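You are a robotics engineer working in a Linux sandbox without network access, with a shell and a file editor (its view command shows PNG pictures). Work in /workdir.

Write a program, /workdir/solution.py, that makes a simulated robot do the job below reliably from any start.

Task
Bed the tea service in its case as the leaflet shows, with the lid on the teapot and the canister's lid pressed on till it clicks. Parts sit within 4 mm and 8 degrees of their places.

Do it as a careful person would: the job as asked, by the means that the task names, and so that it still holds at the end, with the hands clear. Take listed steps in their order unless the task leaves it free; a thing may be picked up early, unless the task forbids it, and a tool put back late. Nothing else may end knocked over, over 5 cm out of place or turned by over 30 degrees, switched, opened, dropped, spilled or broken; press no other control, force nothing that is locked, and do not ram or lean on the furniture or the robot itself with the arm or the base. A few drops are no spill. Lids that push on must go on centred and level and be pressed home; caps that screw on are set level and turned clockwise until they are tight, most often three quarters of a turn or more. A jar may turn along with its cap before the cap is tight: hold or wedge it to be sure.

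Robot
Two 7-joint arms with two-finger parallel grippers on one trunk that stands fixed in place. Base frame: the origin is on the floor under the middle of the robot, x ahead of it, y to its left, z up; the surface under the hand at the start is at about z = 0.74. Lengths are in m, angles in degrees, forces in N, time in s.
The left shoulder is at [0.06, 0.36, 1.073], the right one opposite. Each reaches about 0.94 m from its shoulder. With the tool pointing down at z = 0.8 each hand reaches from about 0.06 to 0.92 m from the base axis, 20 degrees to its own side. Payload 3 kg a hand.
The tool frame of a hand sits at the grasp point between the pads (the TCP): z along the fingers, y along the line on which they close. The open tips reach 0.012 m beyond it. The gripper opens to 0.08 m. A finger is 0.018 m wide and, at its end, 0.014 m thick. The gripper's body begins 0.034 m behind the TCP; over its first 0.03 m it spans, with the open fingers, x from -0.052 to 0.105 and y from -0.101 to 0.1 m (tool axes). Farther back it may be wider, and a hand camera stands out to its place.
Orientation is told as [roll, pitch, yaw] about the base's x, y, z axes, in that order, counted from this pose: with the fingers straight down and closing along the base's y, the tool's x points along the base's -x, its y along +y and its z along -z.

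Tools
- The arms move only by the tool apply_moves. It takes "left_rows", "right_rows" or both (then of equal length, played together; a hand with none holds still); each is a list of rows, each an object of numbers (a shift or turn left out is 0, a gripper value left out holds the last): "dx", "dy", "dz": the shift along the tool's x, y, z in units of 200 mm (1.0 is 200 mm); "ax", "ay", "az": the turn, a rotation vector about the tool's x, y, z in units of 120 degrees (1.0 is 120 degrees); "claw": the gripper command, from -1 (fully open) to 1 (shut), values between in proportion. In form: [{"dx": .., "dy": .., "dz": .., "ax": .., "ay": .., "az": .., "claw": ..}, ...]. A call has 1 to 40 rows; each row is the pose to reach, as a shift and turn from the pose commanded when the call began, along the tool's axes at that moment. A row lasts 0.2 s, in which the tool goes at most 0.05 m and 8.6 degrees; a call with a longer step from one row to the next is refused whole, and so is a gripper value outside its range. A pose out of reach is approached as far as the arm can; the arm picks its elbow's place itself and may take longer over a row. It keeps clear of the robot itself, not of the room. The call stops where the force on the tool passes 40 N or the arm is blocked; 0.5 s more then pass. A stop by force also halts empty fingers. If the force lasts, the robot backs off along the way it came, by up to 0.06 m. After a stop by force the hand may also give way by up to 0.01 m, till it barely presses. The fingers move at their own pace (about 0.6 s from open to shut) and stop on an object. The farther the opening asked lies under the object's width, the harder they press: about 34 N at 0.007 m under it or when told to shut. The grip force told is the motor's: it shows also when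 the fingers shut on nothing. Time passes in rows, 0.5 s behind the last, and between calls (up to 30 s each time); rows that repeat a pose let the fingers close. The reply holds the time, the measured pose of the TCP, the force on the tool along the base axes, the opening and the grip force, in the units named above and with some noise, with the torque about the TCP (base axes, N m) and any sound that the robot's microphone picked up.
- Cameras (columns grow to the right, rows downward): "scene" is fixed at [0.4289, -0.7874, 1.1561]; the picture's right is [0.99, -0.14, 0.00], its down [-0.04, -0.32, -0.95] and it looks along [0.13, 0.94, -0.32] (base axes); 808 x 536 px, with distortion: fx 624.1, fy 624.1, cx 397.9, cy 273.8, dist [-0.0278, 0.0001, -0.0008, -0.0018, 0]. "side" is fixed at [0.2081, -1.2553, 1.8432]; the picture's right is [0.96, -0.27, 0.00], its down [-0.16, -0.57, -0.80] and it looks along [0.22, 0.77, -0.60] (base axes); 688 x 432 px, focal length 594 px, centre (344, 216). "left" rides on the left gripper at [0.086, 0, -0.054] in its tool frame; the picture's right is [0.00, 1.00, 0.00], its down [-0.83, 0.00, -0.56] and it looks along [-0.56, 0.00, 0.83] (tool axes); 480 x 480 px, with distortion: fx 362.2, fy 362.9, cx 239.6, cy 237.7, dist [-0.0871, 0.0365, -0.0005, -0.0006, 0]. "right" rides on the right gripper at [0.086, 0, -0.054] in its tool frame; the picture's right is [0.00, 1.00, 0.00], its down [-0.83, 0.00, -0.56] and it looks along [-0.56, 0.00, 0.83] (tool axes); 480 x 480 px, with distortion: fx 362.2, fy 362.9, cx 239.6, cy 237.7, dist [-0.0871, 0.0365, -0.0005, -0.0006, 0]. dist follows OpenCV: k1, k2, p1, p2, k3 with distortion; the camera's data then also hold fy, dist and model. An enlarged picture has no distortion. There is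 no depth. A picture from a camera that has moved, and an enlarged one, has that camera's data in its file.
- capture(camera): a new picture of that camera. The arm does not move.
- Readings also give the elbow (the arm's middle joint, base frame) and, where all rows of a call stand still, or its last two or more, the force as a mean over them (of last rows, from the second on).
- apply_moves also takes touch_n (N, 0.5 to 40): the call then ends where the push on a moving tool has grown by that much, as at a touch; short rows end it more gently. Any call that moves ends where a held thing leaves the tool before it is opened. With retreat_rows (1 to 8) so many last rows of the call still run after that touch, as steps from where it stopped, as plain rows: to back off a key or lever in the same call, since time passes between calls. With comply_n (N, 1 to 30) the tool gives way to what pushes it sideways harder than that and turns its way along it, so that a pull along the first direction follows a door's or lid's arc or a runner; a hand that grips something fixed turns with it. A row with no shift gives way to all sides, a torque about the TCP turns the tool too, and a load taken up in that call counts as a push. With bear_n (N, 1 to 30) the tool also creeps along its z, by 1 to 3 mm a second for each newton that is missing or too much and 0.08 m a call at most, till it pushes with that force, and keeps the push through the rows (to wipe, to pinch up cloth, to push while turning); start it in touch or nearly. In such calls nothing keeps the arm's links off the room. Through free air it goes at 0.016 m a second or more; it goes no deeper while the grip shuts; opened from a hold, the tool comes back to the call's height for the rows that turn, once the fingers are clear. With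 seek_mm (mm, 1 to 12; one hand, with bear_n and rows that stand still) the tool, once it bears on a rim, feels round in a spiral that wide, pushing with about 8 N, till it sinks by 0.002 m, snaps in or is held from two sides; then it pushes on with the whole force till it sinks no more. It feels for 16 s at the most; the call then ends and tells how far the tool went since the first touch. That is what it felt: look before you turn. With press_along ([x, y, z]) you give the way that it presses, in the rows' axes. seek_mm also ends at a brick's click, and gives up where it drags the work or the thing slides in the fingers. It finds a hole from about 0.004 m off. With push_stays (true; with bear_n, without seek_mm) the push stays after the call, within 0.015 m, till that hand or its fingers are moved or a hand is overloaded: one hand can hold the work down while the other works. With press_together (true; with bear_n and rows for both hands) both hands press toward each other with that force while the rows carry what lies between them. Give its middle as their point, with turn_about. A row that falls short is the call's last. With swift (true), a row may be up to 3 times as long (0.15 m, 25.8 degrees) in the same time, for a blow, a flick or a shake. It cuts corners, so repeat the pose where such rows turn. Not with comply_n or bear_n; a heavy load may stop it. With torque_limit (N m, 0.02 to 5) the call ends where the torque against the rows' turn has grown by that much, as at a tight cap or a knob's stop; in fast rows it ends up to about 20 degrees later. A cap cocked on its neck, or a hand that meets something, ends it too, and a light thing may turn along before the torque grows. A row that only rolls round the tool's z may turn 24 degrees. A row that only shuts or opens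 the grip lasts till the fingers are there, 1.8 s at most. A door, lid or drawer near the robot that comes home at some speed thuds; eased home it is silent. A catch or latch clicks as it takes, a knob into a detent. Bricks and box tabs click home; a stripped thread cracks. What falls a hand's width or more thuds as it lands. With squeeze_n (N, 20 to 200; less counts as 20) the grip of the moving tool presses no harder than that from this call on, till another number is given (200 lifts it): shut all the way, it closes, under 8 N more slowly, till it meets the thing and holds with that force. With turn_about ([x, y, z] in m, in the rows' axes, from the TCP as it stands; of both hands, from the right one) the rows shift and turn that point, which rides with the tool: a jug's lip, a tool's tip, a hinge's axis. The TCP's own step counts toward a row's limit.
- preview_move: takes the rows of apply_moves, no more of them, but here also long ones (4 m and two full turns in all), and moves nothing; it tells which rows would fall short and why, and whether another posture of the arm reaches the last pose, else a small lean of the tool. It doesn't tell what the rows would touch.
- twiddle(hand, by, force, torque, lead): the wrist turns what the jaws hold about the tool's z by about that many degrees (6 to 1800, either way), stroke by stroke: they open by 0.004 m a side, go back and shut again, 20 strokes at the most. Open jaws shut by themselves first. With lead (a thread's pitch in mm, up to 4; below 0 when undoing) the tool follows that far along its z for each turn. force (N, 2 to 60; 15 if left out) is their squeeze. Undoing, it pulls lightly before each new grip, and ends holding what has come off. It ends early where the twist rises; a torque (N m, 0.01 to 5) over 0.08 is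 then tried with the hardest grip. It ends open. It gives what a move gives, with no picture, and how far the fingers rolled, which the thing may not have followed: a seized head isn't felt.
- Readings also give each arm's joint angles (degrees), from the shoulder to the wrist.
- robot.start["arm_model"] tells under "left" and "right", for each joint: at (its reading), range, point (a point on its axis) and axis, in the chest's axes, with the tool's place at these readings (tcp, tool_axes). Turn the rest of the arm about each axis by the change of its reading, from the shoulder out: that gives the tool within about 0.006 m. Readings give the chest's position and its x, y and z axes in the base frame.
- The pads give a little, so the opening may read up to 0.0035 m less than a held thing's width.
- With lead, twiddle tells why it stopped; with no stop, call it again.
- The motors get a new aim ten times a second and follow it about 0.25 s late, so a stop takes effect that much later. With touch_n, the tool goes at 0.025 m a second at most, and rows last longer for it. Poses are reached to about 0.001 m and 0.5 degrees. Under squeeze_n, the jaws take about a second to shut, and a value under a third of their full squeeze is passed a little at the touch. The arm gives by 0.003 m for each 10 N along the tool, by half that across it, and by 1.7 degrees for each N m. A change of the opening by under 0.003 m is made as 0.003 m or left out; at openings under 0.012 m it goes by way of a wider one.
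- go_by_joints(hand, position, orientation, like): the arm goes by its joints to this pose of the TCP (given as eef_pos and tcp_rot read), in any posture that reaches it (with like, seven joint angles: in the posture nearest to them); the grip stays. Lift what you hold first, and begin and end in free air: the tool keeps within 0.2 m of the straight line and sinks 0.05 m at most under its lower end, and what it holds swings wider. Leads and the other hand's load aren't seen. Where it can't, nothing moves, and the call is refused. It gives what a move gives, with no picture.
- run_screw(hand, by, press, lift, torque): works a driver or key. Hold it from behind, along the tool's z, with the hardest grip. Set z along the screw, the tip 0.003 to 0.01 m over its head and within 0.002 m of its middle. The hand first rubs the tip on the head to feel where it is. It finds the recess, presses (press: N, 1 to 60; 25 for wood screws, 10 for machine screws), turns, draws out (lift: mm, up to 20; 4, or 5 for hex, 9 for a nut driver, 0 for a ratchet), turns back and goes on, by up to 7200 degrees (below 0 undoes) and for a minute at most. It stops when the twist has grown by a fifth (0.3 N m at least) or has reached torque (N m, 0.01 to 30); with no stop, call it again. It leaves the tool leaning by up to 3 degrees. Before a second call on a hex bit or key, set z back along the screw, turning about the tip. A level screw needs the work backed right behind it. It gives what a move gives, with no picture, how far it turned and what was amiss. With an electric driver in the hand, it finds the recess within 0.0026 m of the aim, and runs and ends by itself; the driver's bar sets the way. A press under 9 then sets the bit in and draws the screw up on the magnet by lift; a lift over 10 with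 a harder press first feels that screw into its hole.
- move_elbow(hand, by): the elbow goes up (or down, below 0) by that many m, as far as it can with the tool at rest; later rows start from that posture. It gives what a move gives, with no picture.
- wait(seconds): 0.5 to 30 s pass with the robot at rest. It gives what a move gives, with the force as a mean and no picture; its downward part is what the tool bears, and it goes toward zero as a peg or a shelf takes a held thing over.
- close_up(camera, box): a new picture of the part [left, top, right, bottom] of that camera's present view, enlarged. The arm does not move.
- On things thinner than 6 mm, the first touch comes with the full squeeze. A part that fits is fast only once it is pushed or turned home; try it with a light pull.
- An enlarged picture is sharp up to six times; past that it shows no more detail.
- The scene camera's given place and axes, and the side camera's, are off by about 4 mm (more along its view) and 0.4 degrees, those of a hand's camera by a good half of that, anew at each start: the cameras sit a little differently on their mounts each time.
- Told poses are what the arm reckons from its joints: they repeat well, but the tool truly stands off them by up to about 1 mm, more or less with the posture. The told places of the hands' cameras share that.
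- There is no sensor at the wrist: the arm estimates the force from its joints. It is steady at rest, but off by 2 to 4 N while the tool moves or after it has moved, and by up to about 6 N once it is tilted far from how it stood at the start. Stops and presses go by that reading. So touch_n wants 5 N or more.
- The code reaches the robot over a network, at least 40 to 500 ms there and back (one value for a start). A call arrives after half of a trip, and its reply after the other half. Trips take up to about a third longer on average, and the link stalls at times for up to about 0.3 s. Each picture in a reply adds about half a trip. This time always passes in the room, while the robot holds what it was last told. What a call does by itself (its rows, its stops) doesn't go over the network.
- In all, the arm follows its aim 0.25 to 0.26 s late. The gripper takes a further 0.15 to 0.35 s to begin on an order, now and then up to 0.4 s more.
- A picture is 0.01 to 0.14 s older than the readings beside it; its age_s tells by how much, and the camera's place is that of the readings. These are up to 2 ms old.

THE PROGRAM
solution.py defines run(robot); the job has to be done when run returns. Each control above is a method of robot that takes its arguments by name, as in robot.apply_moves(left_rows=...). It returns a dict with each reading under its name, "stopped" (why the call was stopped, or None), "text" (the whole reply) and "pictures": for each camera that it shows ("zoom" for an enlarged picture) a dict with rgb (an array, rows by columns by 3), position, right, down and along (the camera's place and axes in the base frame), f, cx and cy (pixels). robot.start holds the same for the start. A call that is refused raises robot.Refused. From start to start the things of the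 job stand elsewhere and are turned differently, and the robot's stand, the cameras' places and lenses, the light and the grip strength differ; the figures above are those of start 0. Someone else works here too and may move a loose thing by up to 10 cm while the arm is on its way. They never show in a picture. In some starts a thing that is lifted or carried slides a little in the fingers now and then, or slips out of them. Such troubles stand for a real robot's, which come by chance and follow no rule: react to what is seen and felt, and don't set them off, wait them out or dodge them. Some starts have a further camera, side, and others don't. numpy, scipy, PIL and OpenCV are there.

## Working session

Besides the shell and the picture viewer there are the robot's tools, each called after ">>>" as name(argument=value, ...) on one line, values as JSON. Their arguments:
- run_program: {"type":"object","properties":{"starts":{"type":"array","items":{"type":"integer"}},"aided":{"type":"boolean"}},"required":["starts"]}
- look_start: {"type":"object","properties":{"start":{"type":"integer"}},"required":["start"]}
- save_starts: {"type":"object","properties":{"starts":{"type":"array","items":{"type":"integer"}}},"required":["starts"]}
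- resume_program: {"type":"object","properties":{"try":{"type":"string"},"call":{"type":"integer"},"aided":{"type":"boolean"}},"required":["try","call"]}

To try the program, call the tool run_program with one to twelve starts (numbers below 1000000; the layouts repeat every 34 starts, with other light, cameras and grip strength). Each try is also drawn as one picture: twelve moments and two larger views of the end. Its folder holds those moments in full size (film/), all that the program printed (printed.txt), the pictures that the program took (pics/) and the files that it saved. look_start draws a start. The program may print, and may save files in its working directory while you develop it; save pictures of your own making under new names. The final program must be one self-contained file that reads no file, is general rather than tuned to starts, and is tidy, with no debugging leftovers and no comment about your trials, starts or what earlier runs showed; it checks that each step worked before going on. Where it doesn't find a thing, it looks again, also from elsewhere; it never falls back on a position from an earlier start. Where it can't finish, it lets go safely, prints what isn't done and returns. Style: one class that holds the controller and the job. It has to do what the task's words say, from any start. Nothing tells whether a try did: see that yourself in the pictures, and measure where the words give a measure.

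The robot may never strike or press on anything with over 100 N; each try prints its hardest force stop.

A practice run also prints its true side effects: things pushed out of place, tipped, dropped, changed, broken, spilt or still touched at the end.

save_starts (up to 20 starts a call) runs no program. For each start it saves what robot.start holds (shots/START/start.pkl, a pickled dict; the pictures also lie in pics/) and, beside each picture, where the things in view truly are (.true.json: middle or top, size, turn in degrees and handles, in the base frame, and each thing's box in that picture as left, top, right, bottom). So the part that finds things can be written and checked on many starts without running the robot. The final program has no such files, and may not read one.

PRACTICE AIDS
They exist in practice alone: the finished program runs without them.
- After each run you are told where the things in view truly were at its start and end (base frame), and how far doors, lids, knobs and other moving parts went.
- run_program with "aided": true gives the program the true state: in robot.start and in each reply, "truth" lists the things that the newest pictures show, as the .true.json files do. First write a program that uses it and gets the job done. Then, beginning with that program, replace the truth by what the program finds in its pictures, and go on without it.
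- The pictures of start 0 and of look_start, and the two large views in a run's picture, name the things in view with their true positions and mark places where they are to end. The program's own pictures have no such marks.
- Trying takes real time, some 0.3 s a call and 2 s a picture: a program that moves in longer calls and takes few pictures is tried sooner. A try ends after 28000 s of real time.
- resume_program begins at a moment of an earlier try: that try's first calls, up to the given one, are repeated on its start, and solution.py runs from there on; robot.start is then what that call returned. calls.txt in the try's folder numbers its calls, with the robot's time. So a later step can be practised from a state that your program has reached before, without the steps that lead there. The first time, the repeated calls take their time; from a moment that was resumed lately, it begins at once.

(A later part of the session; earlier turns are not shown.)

View /workdir/view/m.png

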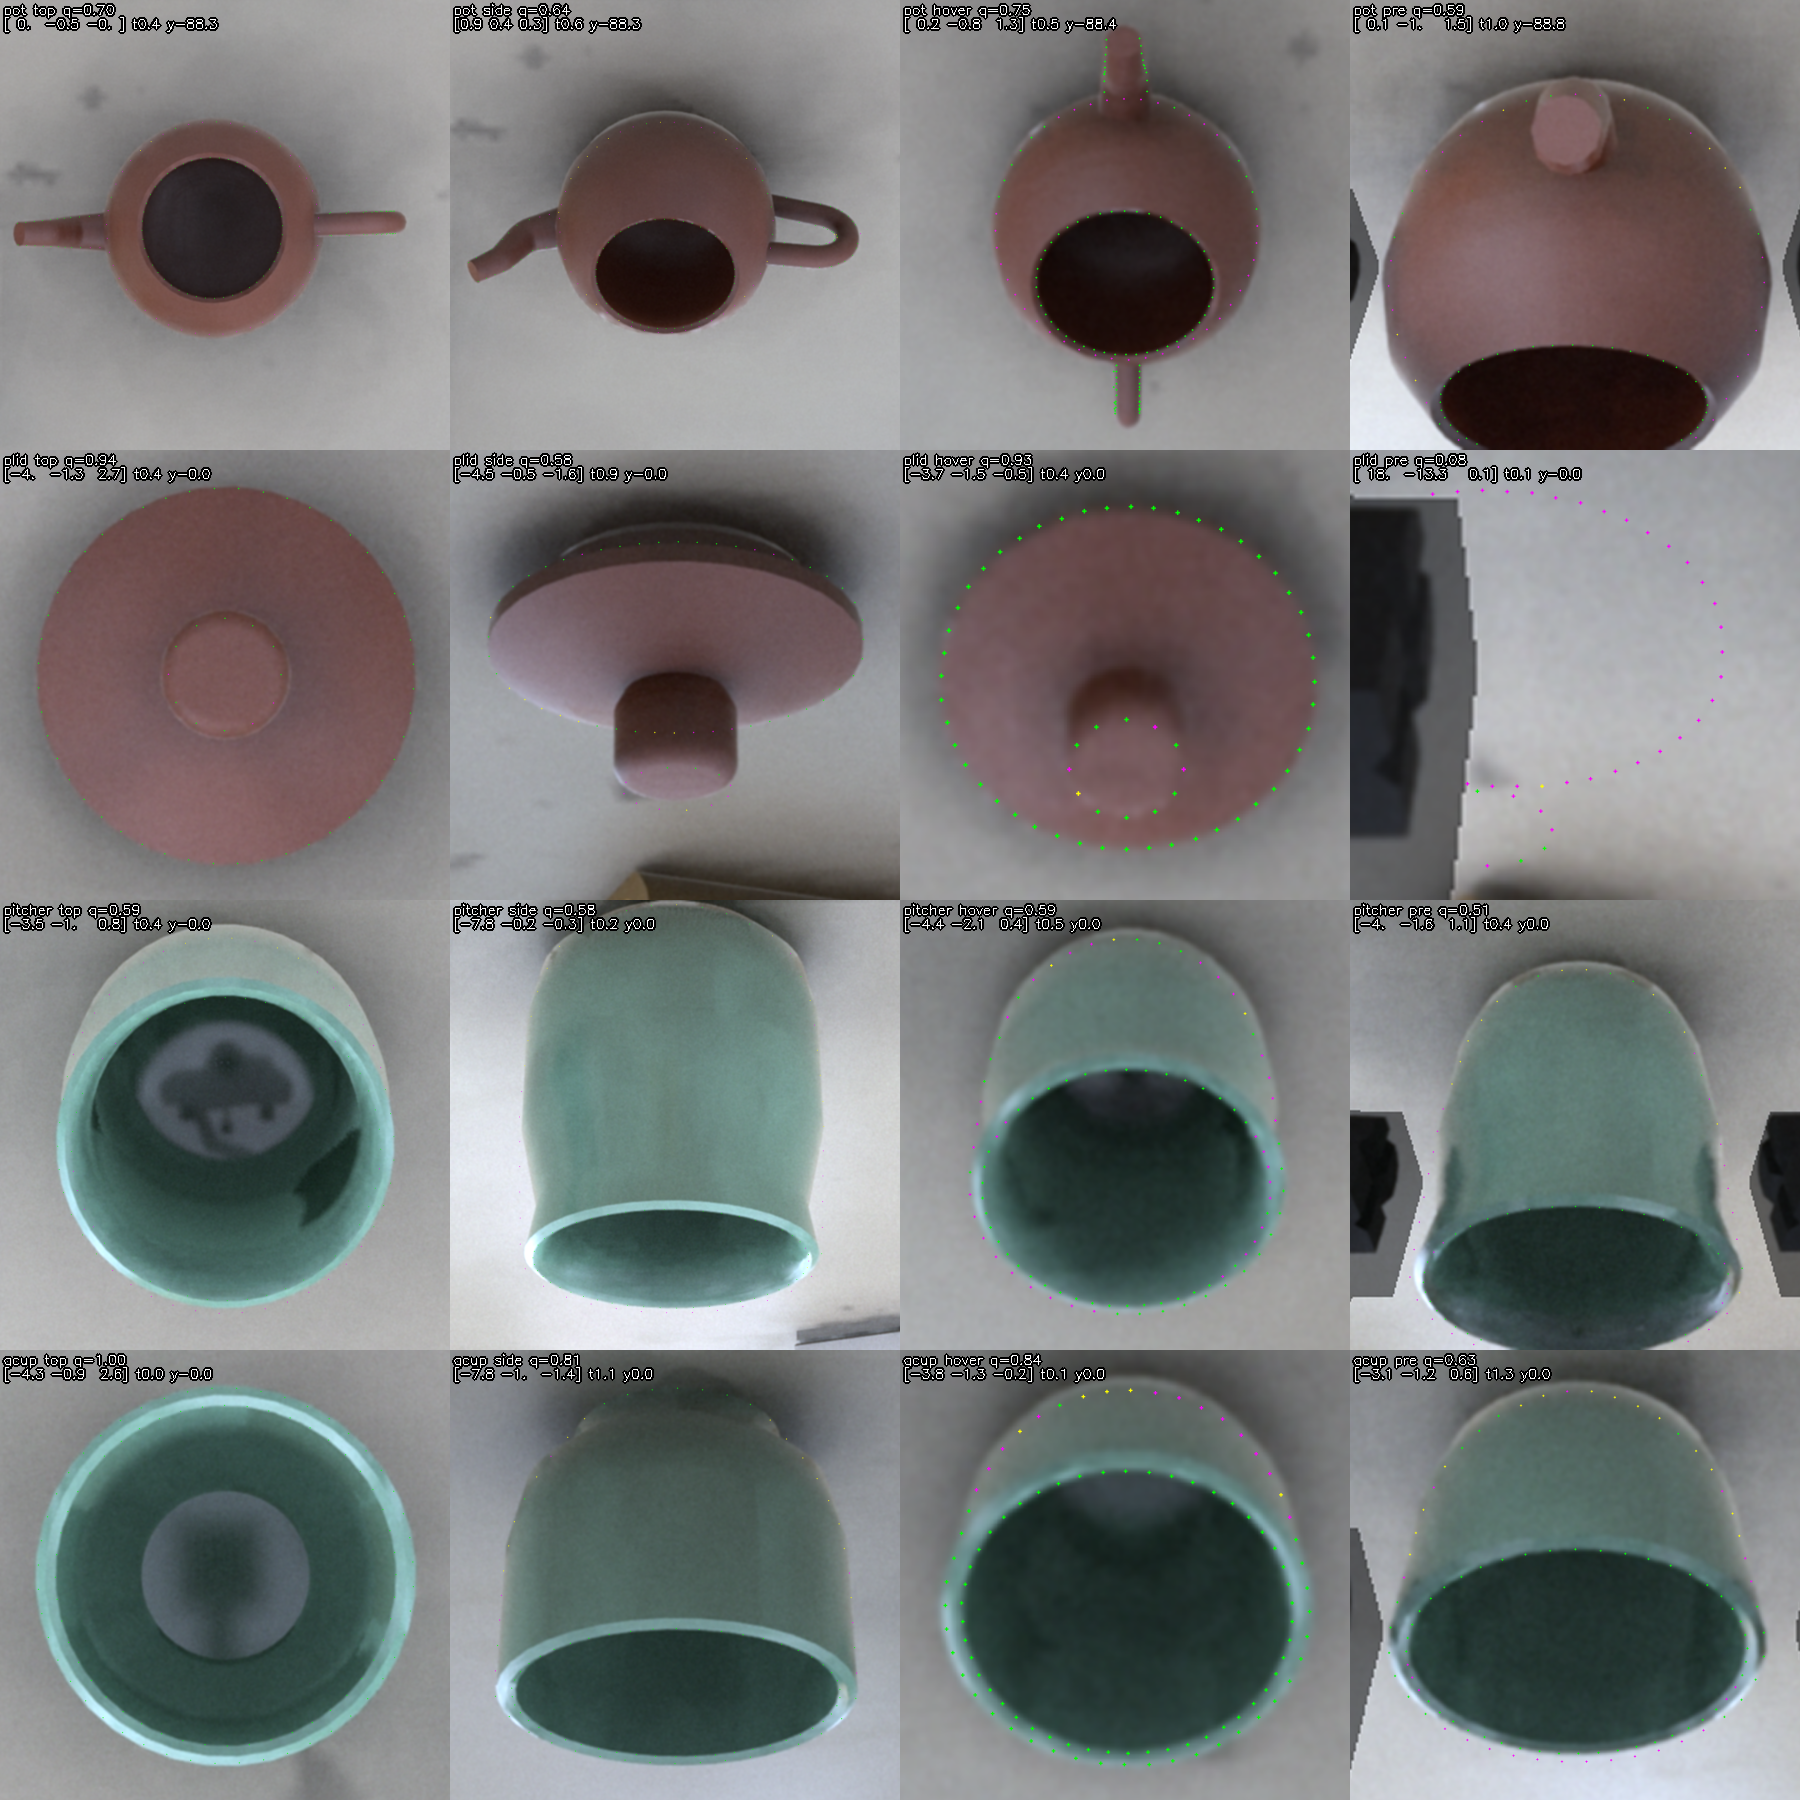

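```bash
cd /workdir; ls; ls src tools runs; cat src/10_models.py
```

```text
pics
runs
shots
solution.py
src
start0
tools
view
runs:
003_start0
004_start0
005_start0
006_start34
006_start35
006_start36
007_start0
008_start0

src:
10_models.py
20_vision.py

tools:
colours.py
dev.py
explore_head.py
geo_case.py
geo_obj.py
leaf.py
mont.py
reach.py
reach2.py
t_fit.py
truth.py
"""Beds a tea service in its case, in the order and arrangement that the leaflet shows.

The hand cameras find the case and the parts by colour and by fitting their known
shapes to the edges in the picture. Each part is measured again before it is gripped,
in the fingers just above its place, and after it has been let go.

Poses are 4 x 4 matrices in the base frame; lengths are in m and angles in degrees.
A part's own frame lies in the middle of its foot, with z up.
"""
import itertools
import math
from types import SimpleNamespace as Record

import cv2
import numpy as np
from scipy.optimize import least_squares
from scipy.spatial.transform import Rotation

MM = 0.001
TABLE = 0.74
UP = np.array([0.0, 0.0, 1.0])


# ---------------------------------------------------------------- poses

def pose(position=(0, 0, 0), axes=np.eye(3)):
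    matrix = np.eye(4)
    matrix[:3, :3], matrix[:3, 3] = axes, position
    return matrix


def turn(vector):
    return Rotation.from_rotvec(np.array(vector, float), degrees=True).as_matrix()


def upright(x, y, z, yaw=0.0):
    return pose((x, y, z), turn(yaw * UP))


def shifted(matrix, shift):
    return pose(matrix[:3, 3] + shift, matrix[:3, :3])


def place(matrix, points):
    """Points given in the frame of a pose, told in the base frame."""
    return np.asarray(points) @ matrix[:3, :3].T + matrix[:3, 3]


def inverse(matrix):
    return np.linalg.inv(matrix)


def yaw_of(matrix):
    return math.degrees(math.atan2(matrix[1, 0] - matrix[0, 1], matrix[0, 0] + matrix[1, 1]))


def tilt_of(matrix):
    return math.degrees(math.acos(np.clip(matrix[2, 2], -1, 1)))


def angle_between(a, b):
    return math.degrees(Rotation.from_matrix(a[:3, :3].T @ b[:3, :3]).magnitude())


def apart(a, b):
    """The level distance between two poses."""
    return float(np.linalg.norm(a[:2, 3] - b[:2, 3]))


def wrap(angle):
    return (angle + 180) % 360 - 180


def unit(vectors):
    return vectors / (np.linalg.norm(vectors, axis=-1, keepdims=True) + 1e-12)


# ---------------------------------------------------------------- shapes (given in mm)

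# The change of colour on crossing an edge outward, where the table's colour is grey.
BRIGHTER = np.array([1.0, 1.0, 1.0]) / 3
DARKER = -BRIGHTER
OFF_RED = np.array([-1.0, 1.3, -0.3])
OFF_GREEN = np.array([1.0, -1.0, 0.0])
OFF_WHITE = np.array([0.5, 0.5, -1.0])
OFF_YELLOW = -OFF_WHITE


def circle(radius, z, count=48, middle=(0, 0)):
    angles = np.linspace(0, 2 * np.pi, count, endpoint=False)
    return np.c_[middle[0] + radius * np.cos(angles), middle[1] + radius * np.sin(angles),
                 np.full(count, z)]


def lathe(profile):
    return np.vstack([circle(radius, z) for radius, z in profile]) * MM


def block(xs, ys, zs):
    return np.array(list(itertools.product(xs, ys, zs)), float) * MM


def edge(points, outward, along, contrast, facing=UP):
    """Points on an edge that shows to a camera on the side that it is facing."""
    columns = np.asarray(points) * MM, outward, along, contrast, facing
    return np.hstack([np.broadcast_to(c, (len(points), 3)) for c in columns])


def ring(radius, z, contrast, count=48, middle=(0, 0), on_wall=False):
    outward = circle(1, 0, count)
    return edge(circle(radius, z, count, middle), -UP if on_wall else outward,
                np.cross(UP, outward), contrast, outward if on_wall else UP)


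def line(start, end, outward, contrast, count, facing=UP):
    start, end = np.array(start, float), np.array(end, float)
    points = start + np.linspace(0.1, 0.9, count)[:, None] * (end - start)
    return edge(points, outward, unit(end - start), contrast, facing)


def tube(path):
    """A bent tube in the plane y = 0, from (x, z, radius) along its middle."""
    path = np.array(path, float)
    fine = np.linspace(0, len(path) - 1, 3 * len(path))
    x, z, radius = (np.interp(fine, np.arange(len(path)), c) * MM for c in path.T)
    return np.c_[x, 0 * x, z], radius


def shape(solid, edges, colour, outline, **facts):
    """solid: points round the body; outline: the contrast along its silhouette; grip: the
    TCP's height over the foot; width: across the grip; period: of its turn, 0 if round."""
    facts = {"tubes": [], "period": 0, **facts}
    return Record(solid=solid, edges=np.vstack(edges), colour=colour, outline=outline,
                  height=solid[:, 2].max(), **facts)


def cup(colour, outline):
    return shape(lathe([(12.5, 0), (17.2, 7), (19.8, 13), (20.8, 19), (21.3, 34.3), (20.6, 35)]),
                 [ring(19.25, 34.6, BRIGHTER)], colour, outline, grip=34 * MM, width=42.5 * MM)


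def scoop():
    arc = np.radians(np.linspace(-103, 103, 15))
    solid = [(13 * math.sin(a), y, 13 - 13 * math.cos(a)) for a in arc for y in (-40, 40)]
    edges = []
    for side in (-1, 1):
        edges += [line((side * 9.7, -40, 15.4), (side * 9.7, 40, 15.4), (side, 0, 0), BRIGHTER, 16),
                  line((side * 12.6, -40, 16), (side * 12.6, 40, 16), (0, 0, -1), DARKER, 12,
                       (side, 0, 0))]
    return shape(np.array(solid) * MM, edges, "yellow", OFF_YELLOW, grip=20.5 * MM,
                 width=26 * MM, period=180)


SHAPES = {
    "teapot": shape(
        lathe([(17, 0), (22.5, 4), (26.3, 10), (28.3, 16), (28.7, 21), (27.8, 27), (25.2, 33),
               (21.5, 38.5), (18.8, 42)]),
        [ring(17.4, 42, BRIGHTER)], "red", OFF_RED, grip=29 * MM, width=57.4 * MM, period=360,
        tubes=[tube([(28, 21, 4.4), (37, 24.5, 4), (42, 34, 3.4), (48.5, 40, 2.7)]),
               tube([(-26, 32.5, 3), (-41, 34, 3), (-46, 31, 3), (-48.5, 24.5, 3),
                     (-47, 19, 3), (-43, 15.5, 3), (-28, 10.5, 3)])]),
    "teapot lid": shape(
        lathe([(19.9, 4.5), (19.9, 7), (6, 12.3)]), [ring(5.6, 22.6, DARKER, 12)], "red", OFF_RED,
        grip=25.5 * MM, width=12.6 * MM),
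    "pitcher": shape(
        lathe([(17, 0), (21.5, 4), (23.8, 12), (24.9, 30), (23.6, 55.3), (23, 56)]),
        [ring(21.6, 55.6, BRIGHTER)], "green", OFF_GREEN, grip=42 * MM, width=48.5 * MM),
    "canister": shape(
        lathe([(23, 0), (24, 1), (24, 41), (23, 43)]), [ring(19.3, 52, DARKER)], "red", OFF_RED,
        grip=42 * MM, width=48 * MM),
    "canister lid": shape(
        lathe([(24.3, 0), (24.3, 11.8), (23.1, 13)]), [ring(23.1, 13, DARKER)], "yellow",
        OFF_YELLOW, grip=14.5 * MM, width=48.6 * MM),
    "white cup": cup("white", OFF_WHITE),
    "green cup": cup("green", OFF_GREEN),
    "scoop": scoop(),
}

# The case: x along its long side, the teapot's spout toward +x.
FOAM, WALL = 30, 33
POCKETS = [(-73, 40, 30), (24, 40, 26), (99, 40, 25),
           (-109, -45, 22.2), (-54, -45, 22.2), (1, -45, 22.2), (56, -45, 22.2)]


def case():
    edges = [ring(r, FOAM, BRIGHTER, 32, (x, y)) for x, y, r in POCKETS]
    edges[0] = edges[0][np.abs(edges[0][:, 4]) > 0.3]
    for side in (-1, 1):
        x, y = (side, 0, 0), (0, side, 0)
        edges += [
            line((-127, 40 + side * 4.9, FOAM), (-103, 40 + side * 4.9, FOAM), y, BRIGHTER, 6),
            line((111 + side * 14, -81, FOAM), (111 + side * 14, 1, FOAM), x, BRIGHTER, 16),
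            line((97, side * 41 - 40, FOAM), (125, side * 41 - 40, FOAM), y, BRIGHTER, 6)]
    return shape(block((-145, 145), (-90, 90), (0, WALL)), edges, "yellow", None,
                 grip=FOAM * MM, period=360)


CASE = case()

# The leaflet's steps: the part, its seat in the case (x, y, z of the foot), what it goes on.
STEPS = [
    ("teapot", (-73, 40, 12), None),
    ("teapot lid", (-73, 40, 49.5), "teapot"),
    ("pitcher", (24, 40, 12), None),
    ("canister", (99, 40, 12), None),
    ("canister lid", (99, 40, 56), "canister"),
    ("white cup", (-109, -45, 12), None),
    ("green cup", (-54, -45, 12), None),
    ("green cup", (1, -45, 12), None),
    ("white cup", (56, -45, 12), None),
    ("scoop", (111, -40, 23), None),
]
```

```bash
cd /workdir; cat src/20_vision.py; cat tools/dev.py; cat tools/t_fit.py; cat tools/truth.py
```

```text
# ---------------------------------------------------------------- pictures

def table_colour(pictures):
    """The table's colour for one camera: the commonest tint of its wide pictures."""
    pixels = np.vstack([cv2.blur(p["rgb"], (5, 5))[:320:4, ::4].reshape(-1, 3)
                        for p in pictures]) + 4.0
    tints = np.log(pixels[:, [0, 2]] / pixels[:, [1]])
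    near = np.abs(tints - (0.07, -0.14)).max(axis=1) < 0.25
    for limit in (0.06, 0.03):
        near = np.abs(tints - np.median(tints[near], axis=0)).max(axis=1) < limit
    red, blue = np.exp(np.median(tints[near], axis=0))
    return np.array([red, 1.0, blue], np.float32)


def make_view(picture, white, mount=np.eye(4)):
    """A picture balanced on the table's colour; mount corrects the camera's told pose."""
    u, _, v = np.linalg.svd(np.c_[picture["right"], picture["down"], picture["along"]])
    told = pose(picture["position"], u @ v)
    rgb = cv2.GaussianBlur((picture["rgb"].astype(np.float32) + 4) / white, (0, 0), 0.7)
    return Record(rgb=rgb, told=told, camera=told @ mount,
                  focal=np.array([picture["f"], picture.get("fy", picture["f"])]),
                  middle=np.array([picture["cx"], picture["cy"]]),
                  dist=np.array(picture.get("dist", np.zeros(5)), float),
                  hidden=np.zeros(rgb.shape[:2], np.uint8))


def project(view, points, camera=None):
    local = place(inverse(view.camera if camera is None else camera), points)
    x, y = (np.clip(local[..., i] / np.maximum(local[..., 2], MM), -2, 2) for i in (0, 1))
    k1, k2, p1, p2, k3 = view.dist
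    r = x * x + y * y
    gain = 1 + r * (k1 + r * (k2 + r * k3))
    bent = (x * gain + 2 * p1 * x * y + p2 * (r + 2 * x * x),
            y * gain + 2 * p2 * x * y + p1 * (r + 2 * y * y))
    return np.stack(bent, axis=-1) * view.focal + view.middle


def point_at(view, pixel, z):
    """Where the ray through a pixel meets the height z."""
    plain = ((np.array(pixel, float) - view.middle) / view.focal).reshape(1, 1, 2)
    ray = view.camera[:3, :3] @ np.r_[cv2.undistortPoints(plain, np.eye(3), view.dist)[0, 0], 1]
    return view.camera[:3, 3] + ray * (z - view.camera[2, 3]) / min(ray[2], -0.05)


def scale_at(view, point):
    """Pixels to a metre at this point."""
    return view.focal[0] / max(place(inverse(view.camera), point)[2], 0.03)


def sample(image, pixels):
    pixels = pixels.astype(np.float32)
    return cv2.remap(image, pixels[..., 0], pixels[..., 1], cv2.INTER_LINEAR,
                     borderMode=cv2.BORDER_REPLICATE)


def shows(view, pixels):
    """Which of these pixels are in the picture and not hidden."""
    size = np.array(view.hidden.shape[::-1])
    index = np.clip(np.round(pixels), 0, size - 1).astype(int)
    inside = ((pixels >= 3) & (pixels <= size - 4)).all(axis=-1)
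    return inside & (view.hidden[index[..., 1], index[..., 0]] == 0)


def silhouette(view, solids, margin=0):
    mask = np.zeros_like(view.hidden)
    for points in solids:
        hull = cv2.convexHull(np.round(project(view, points)).astype(np.int32))
        cv2.fillConvexPoly(mask, hull, 1)
    return cv2.dilate(mask, np.ones((2 * margin + 1,) * 2, np.uint8))


def without(view, solids):
    """The same view with these bodies masked out."""
    return Record(**{**vars(view), "hidden": view.hidden | silhouette(view, solids, 3)})


def solids_of(kind, at):
    """The convex bodies that make up a part."""
    bodies = [kind.solid] + [(middle[:, None] + block(*[(-4, 4)] * 3)).reshape(-1, 3)
                             for middle, _ in kind.tubes]
    return [place(at, body) for body in bodies]


def colours(view):
    """Masks of the colours that the things are told apart by."""
    if not hasattr(view, "colours"):
        log = np.log(cv2.GaussianBlur(view.rgb, (0, 0), 1.0))
        red, blue = log[..., 0] - log[..., 1], log[..., 2] - log[..., 1]
        reddish = red + 0.3 * blue > 0.16
        level = cv2.dilate(log[..., 1], np.ones((3, 3), np.uint8))
        yellow = (blue < -0.2) & ~reddish
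        bright = np.percentile(level[yellow], 70) - 0.45 if yellow.any() else 0
        view.colours = {"red": reddish, "green": (red < -0.11) & (blue < 0.1), "yellow": yellow,
                        "white": (blue > 0.04) & (blue < 0.25) & (red > -0.14) & (red < 0.02),
                        "foam": yellow & (blue < -0.45) & (log[..., 1] > bright)}
    return view.colours


# ---------------------------------------------------------------- fitting shapes to edges

def outline_edges(view, kind, at):
    """Edge points along the silhouette of a part, in the part's frame."""
    pixels = project(view, place(at, kind.solid)).astype(np.float32)
    corners = cv2.convexHull(pixels, returnPoints=False)[:, 0]
    corners = np.r_[corners, corners[0]]
    run = np.r_[0, np.cumsum(np.linalg.norm(np.diff(pixels[corners], axis=0), axis=1))]
    spots = (np.arange(48) + 0.5) / 48 * run[-1]
    points, ahead, behind = (
        np.c_[tuple(np.interp(spots + step, run, c) for c in kind.solid[corners].T)]
        for step in (0, run[-1] / 200, -run[-1] / 200))
    eye = place(inverse(at), view.camera[:3, 3])
    along = unit(ahead - behind)
    outward = unit(np.cross(along, eye - points))
    outward *= np.sign(np.sum(outward * (points - kind.solid.mean(axis=0)), axis=1))[:, None]
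    found = [edge(points / MM, outward, along, kind.outline, eye - points)]
    for (middle, radius), side in itertools.product(kind.tubes, (-1, 1)):
        along = unit(np.gradient(middle, axis=0))
        outward = side * unit(np.cross(along, eye - middle))
        points = middle + outward * radius[:, None]
        free = [cv2.pointPolygonTest(pixels[corners], tuple(map(float, p)), True) < -1.5
                for p in project(view, place(at, points))]
        found.append(edge(points / MM, outward, along, kind.outline, eye - points)[free])
    return np.vstack(found)


def edges_in_view(view, kind, at):
    """The edge points that should show: their pixels, normals and contrasts."""
    edges = kind.edges
    if kind.outline is not None:
        edges = np.vstack([edges, outline_edges(view, kind, at)])
    points, outward, along, contrast, facing = np.split(edges, 5, axis=1)
    sight = unit(place(inverse(at), view.camera[:3, 3]) - points)
    pixels, beside, ahead = project(view, place(at, [points, points + outward * 0.1 * MM,
                                                     points + along * 0.1 * MM]))
    normal = unit((ahead - pixels)[:, ::-1] * (1, -1))
    normal *= np.sign(np.sum(normal * (beside - pixels), axis=1))[:, None]
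    faced = np.sum(sight * unit(facing), axis=1) > 0.15
    keep = faced & shows(view, pixels)
    return Record(points=points[keep], pixels=pixels[keep], normal=normal[keep],
                  contrast=contrast[keep], share=keep.sum() / max(faced.sum(), 1))


def seek_edges(view, edges, span):
    """How far along its normal each edge point really lies, and how strong it is there."""
    steps = np.arange(-round(span) - 2, round(span) + 2.1, 0.5)
    tangent = edges.normal[:, None, ::-1] * (1, -1)
    pixels = edges.pixels[:, None] + steps[:, None] * edges.normal[:, None]
    rgb = sum(sample(view.rgb, pixels + side * tangent) for side in (-1, 0, 1))
    signal = np.einsum("psc,pc->ps", rgb, edges.contrast) / rgb.mean(axis=(1, 2))[:, None]
    slope, steps = signal[:, 4:] - signal[:, :-4], steps[2:-2]
    peak = (slope[:, 1:-1] >= slope[:, 2:]) & (slope[:, 1:-1] >= slope[:, :-2])
    liking = peak * slope[:, 1:-1] / (1 + (steps[1:-1] / span) ** 2)
    best, rows = liking.argmax(axis=1) + 1, np.arange(len(slope))
    before, strength, after = (slope[rows, best + i] for i in (-1, 0, 1))
    between = 0.25 * (after - before) / np.maximum(2 * strength - before - after, 1e-6)
    return steps[best] + np.clip(between, -0.5, 0.5), strength * (liking.max(axis=1) > 0)


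def nudged(at, change, axes, pivot):
    """A pose shifted (mm) and turned (degrees) along the given axes about a point."""
    about = pose(pivot + axes @ change[:3] * MM, turn(axes @ change[3:]))
    return about @ shifted(at, -pivot)


def fit(view, kind, guess, spread, span=4 * MM, axes=np.eye(3)):
    """Fits a shape to the picture. spread tells how far the guess may be off in each of
    its six freedoms; quality is the share of the shape's edges that are then met."""
    pivot = place(guess, kind.grip * UP)
    scale = scale_at(view, pivot)
    change, at = np.zeros(6), guess
    fine = max(0.5 * MM * scale, 1.0)
    for reach in np.r_[np.geomspace(max(span * scale, 2 * fine), 2 * fine, 5), 2 * fine]:
        edges = edges_in_view(view, kind, at)
        if len(edges.points) < 12:
            return Record(pose=guess, quality=0.0, share=0.0)
        offset, strength = seek_edges(view, edges, reach)
        trust = np.clip(strength / 0.08, 0, 1) * (strength > 0.02)
        moved = project(view, [place(nudged(guess, change + 0.01 * step, axes, pivot), edges.points)
                               for step in np.eye(6)])
        slopes = np.sum((moved - edges.pixels) * edges.normal, axis=2).T / 0.01
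        miss, noise = offset, max(reach / 3, 0.5 * fine)
        for loosely in (3, 1.5, 1, 1):
            weight = trust / (1 + (miss / (noise * loosely)) ** 2) ** 2 / (3 * noise) ** 2
            stiff = 1 / np.square(spread)
            step = np.linalg.solve(slopes.T * weight @ slopes + np.diag(stiff),
                                   slopes.T @ (weight * offset) - stiff * change)
            miss = offset - slopes @ step
        change = change + step
        at = nudged(guess, change, axes, pivot)
    met = trust * (np.abs(miss) < fine)
    good = met > 0.5
    return Record(pose=at, quality=float(met.mean()), share=edges.share, points=edges.points[good],
                  normal=edges.normal[good],
                  pixels=(edges.pixels + offset[:, None] * edges.normal)[good])


def slide(view, kind, guess, reach):
    """Slides a shape over the picture, level and within reach, to where it fits best."""
    edges = edges_in_view(view, kind, guess)
    if len(edges.points) < 12:
        return -1.0, guess
    top = place(guess, kind.solid.mean(axis=0))
    scale = scale_at(view, top)
    step = max(1.2 * MM * scale, 1.0)
    line_up = np.arange(-round(reach * scale / step), round(reach * scale / step) + 1) * step
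    shifts = np.array(list(itertools.product(line_up, line_up)))
    outer, inner = (sample(view.rgb, (edges.pixels + side * step * edges.normal)[:, None] + shifts)
                    for side in (1.2, -1.2))
    change = np.einsum("psc,pc->ps", outer - inner, edges.contrast) / (outer + inner).mean(axis=2)
    scores = np.clip(change / 0.08, -1, 1).mean(axis=0)
    found = point_at(view, project(view, top) + shifts[scores.argmax()], top[2])
    return float(scores.max()), shifted(guess, found - top)

import glob,pickle,sys,numpy as np,cv2
sys.path.insert(0,'/workdir/tools')
exec(''.join(open(f).read() for f in sorted(glob.glob('/workdir/src/*.py'))))
def overlay(view,items,crop=None,k=3,size=None):
    im=np.clip(view.rgb*(150/np.median(view.rgb)),0,255).astype(np.uint8); im[view.hidden>0]//=2
    im=cv2.resize(im,None,fx=k,fy=k,interpolation=cv2.INTER_CUBIC); allp=[]
    for kind,at in items:
        e=edges_in_view(view,kind,at)
        if not len(e.points): continue
        sc=scale_at(view,place(at,kind.grip*UP)); fine=max(.5*MM*sc,1); o,s=seek_edges(view,e,2*fine); allp.append(e.pixels)
        for p,oo,ss in zip(e.pixels,o,s):
            c=(0,255,0) if abs(oo)<fine and ss>.04 else (255,255,0) if abs(oo)<fine and ss>.02 else (255,0,255)
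            cv2.circle(im,tuple(int(round(v)) for v in (p+.5)*k-.5),max(1,k//2),c,-1)
    if crop and allp:
        P=np.vstack(allp); c=(P.min(0)+P.max(0))/2; w=min(239,np.ptp(P,axis=0).max()*.5*crop); c=np.clip(c,w,480-w)
        a=((c-w)*k).astype(int); b=((c+w)*k).astype(int); im=im[a[1]:b[1],a[0]:b[0]]
    if size: im=cv2.resize(im,(size,size),interpolation=cv2.INTER_AREA)
    return np.ascontiguousarray(im)
def label(im,t):
    for i,l in enumerate(t.split('\n')): cv2.putText(im,l,(3,14+14*i),0,.45,(0,0,0),3); cv2.putText(im,l,(3,14+14*i),0,.45,(255,255,255),1)
    return im
def sheet(tiles,cols,name='/workdir/view/m.png'):
    tiles=list(tiles)
    while len(tiles)%cols: tiles.append(np.zeros_like(tiles[0]))
    cv2.imwrite(name,np.vstack([np.hstack(tiles[i:i+cols]) for i in range(0,len(tiles),cols)])[...,::-1])
def R0pose(last,h): return pose(last[h+'_eef_pos'],Rotation.from_euler('xyz',last[h+'_tcp_rot'],degrees=True).as_matrix()@np.diag([-1.,1,-1]))
def fingers_dev(T,w):
    out=[]
    for s in(-1,1):
        y=w/2/MM
        out+=[place(T,block((-9.5,9.5),(s*(y-.5),s*(y+15)),(-9,12.5))),place(T,np.vstack([block((-10,10),(s*(y+6),s*(y+15)),(-6,)),block((-11,11),(s*(y+11),s*(y+28)),(-30,-45))]))]
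    return out
from dev import *
P5=pickle.load(open('/workdir/runs/005_start0/pics.pkl','rb')); P7=pickle.load(open('/workdir/runs/007_start0/pics.pkl','rb'))
S=pickle.load(open('/workdir/shots/0/start.pkl','rb')); W={h:table_colour([S['pictures'][h]]) for h in('left','right')}
e=pickle.load(open('/workdir/view/err.pkl','rb'))['eye']; M={'left':pose(e[:3],turn(np.degrees(e[3:]))),'right':np.eye(4)}
T={'pot':('teapot','left',0.4195,0.3352,-88),'plid':('teapot lid','right',0.471,-0.158,0),'pitcher':('pitcher','right',0.735,-0.142,0),'gcup':('green cup','right',0.685,-0.223,0),'wcup':('white cup','left',0.657,0.3515,0),'can':('canister','left',0.704,0.1555,0),'scoop':('scoop','right',0.576,-0.148,-31),'clid':('canister lid','left',0.6365,0.4355,0)}
if __name__=='__main__':
  tiles=[]
  for n,(kn,h,x,y,yaw) in T.items():
    for P,tag in((P5,'top'),(P5,'side'),(P7,'hover'),(P7,'pre')):
        p=P[n+'_'+tag]; v=make_view(p,W[h],M[h]); k=SHAPES[kn]
        if P is P7: v=without(v,fingers_dev(R0pose(p['last'],h),p['last'][h+'_gripper_width']))
        s,g=slide(v,k,upright(x,y,TABLE,yaw),.012); f=fit(v,k,g,[9,9,3,2,2,9 if k.period else .01])
        t=f'{n} {tag} q={f.quality:.2f}\n{np.round((f.pose[:3,3]-[x,y,TABLE])/MM,1)} t{tilt_of(f.pose):.1f} y{yaw_of(f.pose):.1f}'
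        tiles.append(label(overlay(v,[(k,f.pose)],1.2,size=450),t))
  sheet(tiles[:16],4); sheet(tiles[16:],4,'/workdir/view/m2.png')
import json,numpy as np
def things(s):
    names={}
    for c in ['scene','left','right','side']:
        try: t=json.load(open(f'/workdir/shots/{s}/pics/000_{c}.true.json'))['things']
        except FileNotFoundError: continue
        for x in t: names[(x['name'],tuple(x['centre']))]=x
    return list(names.values())
```

```bash
cd /workdir; cat tools/explore_head.py; cat solution.py | head -80; nproc; free -g; cat shots/0/pics/000_scene.true.json | head -c 3000
```

```text
import numpy as np, pickle, math
from scipy.spatial.transform import Rotation as Rot
from PIL import Image
R0=np.diag([-1.,1,-1])
def rot(rpy): return Rot.from_euler('xyz',rpy,degrees=True).as_matrix()@R0
CAM=np.array([0.086,0,-0.054]); AL=np.array([-0.5623,0,0.827])
def proj(p,X):
    d=np.array(X)-p['position']; z=d@p['along']; return p['cx']+p['f']*(d@p['right'])/z,p['cy']+p['f']*(d@p['down'])/z,p['f']/z
class C:
    def __init__(s,r):
        s.r=r; s.last=r.start; s.pics={}
    def pose(s,h): return np.array(s.last[h+'_eef_pos']),rot(s.last[h+'_tcp_rot'])
    def rows(s,h,p,R,step=0.04,claw=None,hold=0):
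        p0,R0_=s.pose(h)
        d=R0_.T@(np.array(p)-p0); a=Rot.from_matrix(R0_.T@R).as_rotvec(degrees=True)
        n=max(1,math.ceil(np.linalg.norm(d)/step),math.ceil(np.linalg.norm(a)/8))
        rows=[dict(zip(('dx','dy','dz','ax','ay','az'),map(float,np.r_[d/0.2,a/120]*(i+1)/n))) for i in range(n)]
        rows+= [dict(rows[-1]) for _ in range(hold)]
        if claw is not None:
            for r in rows: r['claw']=claw
        return rows
    def extra(s): return [l for l in s.last['text'].split('\n') if not l.startswith(('left_','right_','chest','t:','left joints','right joints'))]
    def go(s,h,p,R,step=0.04,claw=None,hold=0,**k):
        s.last=s.r.apply_moves(**{h+'_rows':s.rows(h,p,R,step,claw,hold)},**k)
        s.say(h,p)
    def say(s,h,p=''):
        L=s.last
        print(L['t'],h[0],np.round(p,4) if len(p) else '',L[h+'_eef_pos'],L[h+'_tcp_rot'],'F',L[h+'_wrist_force'],'w',L[h+'_gripper_width'],L[h+'_gripper_force'],L['stopped'] or '',s.extra() or '')
    def aim(s,h,t,dist,rpy):
        R=rot(rpy); p=np.array(t)-R@(CAM+AL*dist); s.go(h,p,R,hold=2)
    def shot(s,n,cam,box=None):
        r=s.r.capture(camera=cam) if box is None else s.r.close_up(camera=cam,box=[int(b) for b in box])
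        p=list(r['pictures'].values())[0]; s.pics[n]=dict(p,reply={k:v for k,v in r.items() if k!='pictures'},last=s.last)
        Image.fromarray(p['rgb']).save(n+'.png')
    def zoom(s,n,h,X,rad):
        p,R=s.pose(h); cam=dict(position=p+R@CAM,along=R@AL,right=R[:,1],down=R@np.array([-.827,0,-.5623]),f=362.2,cx=239.6,cy=237.7)
        u,v,k=proj(cam,X); w=min(239,max(40,rad*k)); u=np.clip(u,w,480-w); v=np.clip(v,w,480-w)
        s.shot(n,h,[u-w,v-w,u+w,v+w])
import numpy as np, pickle, math
from scipy.spatial.transform import Rotation as Rot
from PIL import Image
R0=np.diag([-1.,1,-1])
def rot(rpy): return Rot.from_euler('xyz',rpy,degrees=True).as_matrix()@R0
CAM=np.array([0.086,0,-0.054]); AL=np.array([-0.5623,0,0.827])
def proj(p,X):
    d=np.array(X)-p['position']; z=d@p['along']; return p['cx']+p['f']*(d@p['right'])/z,p['cy']+p['f']*(d@p['down'])/z,p['f']/z
class C:
    def __init__(s,r):
        s.r=r; s.last=r.start; s.pics={}
    def pose(s,h): return np.array(s.last[h+'_eef_pos']),rot(s.last[h+'_tcp_rot'])
    def rows(s,h,p,R,step=0.04,claw=None,hold=0):
        p0,R0_=s.pose(h)
        d=R0_.T@(np.array(p)-p0); a=Rot.from_matrix(R0_.T@R).as_rotvec(degrees=True)
        n=max(1,math.ceil(np.linalg.norm(d)/step),math.ceil(np.linalg.norm(a)/8))
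        rows=[dict(zip(('dx','dy','dz','ax','ay','az'),map(float,np.r_[d/0.2,a/120]*(i+1)/n))) for i in range(n)]
        rows+= [dict(rows[-1]) for _ in range(hold)]
        if claw is not None:
            for r in rows: r['claw']=claw
        return rows
    def extra(s): return [l for l in s.last['text'].split('\n') if not l.startswith(('left_','right_','chest','t:','left joints','right joints'))]
    def go(s,h,p,R,step=0.04,claw=None,hold=0,**k):
        s.last=s.r.apply_moves(**{h+'_rows':s.rows(h,p,R,step,claw,hold)},**k)
        s.say(h,p)
    def say(s,h,p=''):
        L=s.last
        print(L['t'],h[0],np.round(p,4) if len(p) else '',L[h+'_eef_pos'],L[h+'_tcp_rot'],'F',L[h+'_wrist_force'],'w',L[h+'_gripper_width'],L[h+'_gripper_force'],L['stopped'] or '',s.extra() or '')
    def aim(s,h,t,dist,rpy):
        R=rot(rpy); p=np.array(t)-R@(CAM+AL*dist); s.go(h,p,R,hold=2)
    def shot(s,n,cam,box=None):
        r=s.r.capture(camera=cam) if box is None else s.r.close_up(camera=cam,box=[int(b) for b in box])
        p=list(r['pictures'].values())[0]; s.pics[n]=dict(p,reply={k:v for k,v in r.items() if k!='pictures'},last=s.last)
        Image.fromarray(p['rgb']).save(n+'.png')
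    def zoom(s,n,h,X,rad):
        p,R=s.pose(h); cam=dict(position=p+R@CAM,along=R@AL,right=R[:,1],down=R@np.array([-.827,0,-.5623]),f=362.2,cx=239.6,cy=237.7)
        u,v,k=proj(cam,X); w=min(239,max(40,rad*k)); u=np.clip(u,w,480-w); v=np.clip(v,w,480-w)
        s.shot(n,h,[u-w,v-w,u+w,v+w])
def claw(w): return float(np.clip(1-w/0.04,-1,1))
def run(robot):
    c=C(robot); h='left'
    c.extra=lambda:[l for l in c.last['text'].split('\n') if not l.startswith(('left_','right_','chest','t:','left joints','right joints','stopped'))]
    def tr(): print([(x['name'],x['centre'],x['tilt'],x['foot_top_z']) for x in c.last['truth'] if 'canister' in x['name']])
    p,R=c.pose(h); c.say(h)
    c.last=robot.apply_moves(left_rows=[{'claw':claw(.058)}]); c.say(h); tr()
    c.go(h,p+[0,0,.03],R); c.go(h,p+[0,0,.03],R,claw=1,hold=3); c.shot('a',h); tr()
    c.go(h,p+[0,0,.004],R,step=.003,touch_n=6); tr()
    for f in (10,15,20,25,30):
        c.last=robot.apply_moves(left_rows=[{}]*12,bear_n=f); c.say(h); tr()
    print(c.last.keys())
    c.go(h,c.pose(h)[0]+[0,0,.07],R); c.shot('b',h); tr()
2
               total        used        free      shared  buff/cache   available
Mem:               3           0           3           0           0           3
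Swap:              0           0           0
{"time_s": 0.0, "things": [{"name": "tea service case", "centre": [0.458, 0.08, 0.756], "size": [0.29, 0.18, 0.033], "yaw": 73.0, "tilt": 0, "foot_top_z": [0.74, 0.773], "box": [243, 293, 410, 402]}, {"name": "clay teapot", "centre": [0.419, 0.336, 0.762], "size": [0.102, 0.057, 0.043], "yaw": -88.0, "tilt": 0, "foot_top_z": [0.74, 0.783], "box": [294, 267, 326, 296]}, {"name": "clay teapot lid", "centre": [0.471, -0.158, 0.751], "size": [0.04, 0.04, 0.023], "yaw": -59.0, "tilt": 0, "foot_top_z": [0.74, 0.763], "box": [342, 417, 376, 443]}, {"name": "celadon pitcher", "centre": [0.735, -0.142, 0.768], "size": [0.05, 0.049, 0.056], "yaw": 77.0, "tilt": 0, "foot_top_z": [0.74, 0.796], "box": [547, 363, 591, 419]}, {"name": "tasting cup", "centre": [0.828, 0.361, 0.758], "size": [0.043, 0.042, 0.035], "yaw": 142.0, "tilt": 0, "foot_top_z": [0.74, 0.775], "box": [503, 259, 525, 280]}, {"name": "tasting cup", "centre": [0.628, 0.18, 0.758], "size": [0.043, 0.042, 0.035], "yaw": 79.0, "tilt": 0, "foot_top_z": [0.74, 0.775], "box": [421, 295, 447, 321]}, {"name": "tasting cup", "centre": [0.685, -0.223, 0.758], "size": [0.043, 0.042, 0.035], "yaw": -157.0, "tilt": 0, "foot_top_z": [0.74, 0.775], "box": [536, 415, 576, 460]}, {"name": "tasting cup", "centre": [0.657, 0.352, 0.758], "size": [0.043, 0.042, 0.035], "yaw": -123.0, "tilt": 0, "foot_top_z": [0.74, 0.775], "box": [420, 264, 443, 286]}, {"name": "sealed tea canister", "centre": [0.704, 0.156, 0.766], "size": [0.048, 0.048, 0.052], "yaw": 38.0, "tilt": 0, "foot_top_z": [0.74, 0.792], "box": [466, 289, 496, 326]}, {"name": "bamboo scoop", "centre": [0.576, -0.148, 0.748], "size": [0.026, 0.08, 0.016], "yaw": -31.0, "tilt": 0, "foot_top_z": [0.74, 0.756], "box": [423, 395, 465,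 443]}, {"name": "tea canister lid", "centre": [0.636, 0.436, 0.746], "size": [0.049, 0.049, 0.013], "yaw": -113.0, "tilt": 0, "foot_top_z": [0.74, 0.753], "box": [403, 262, 425, 275]}]}
```

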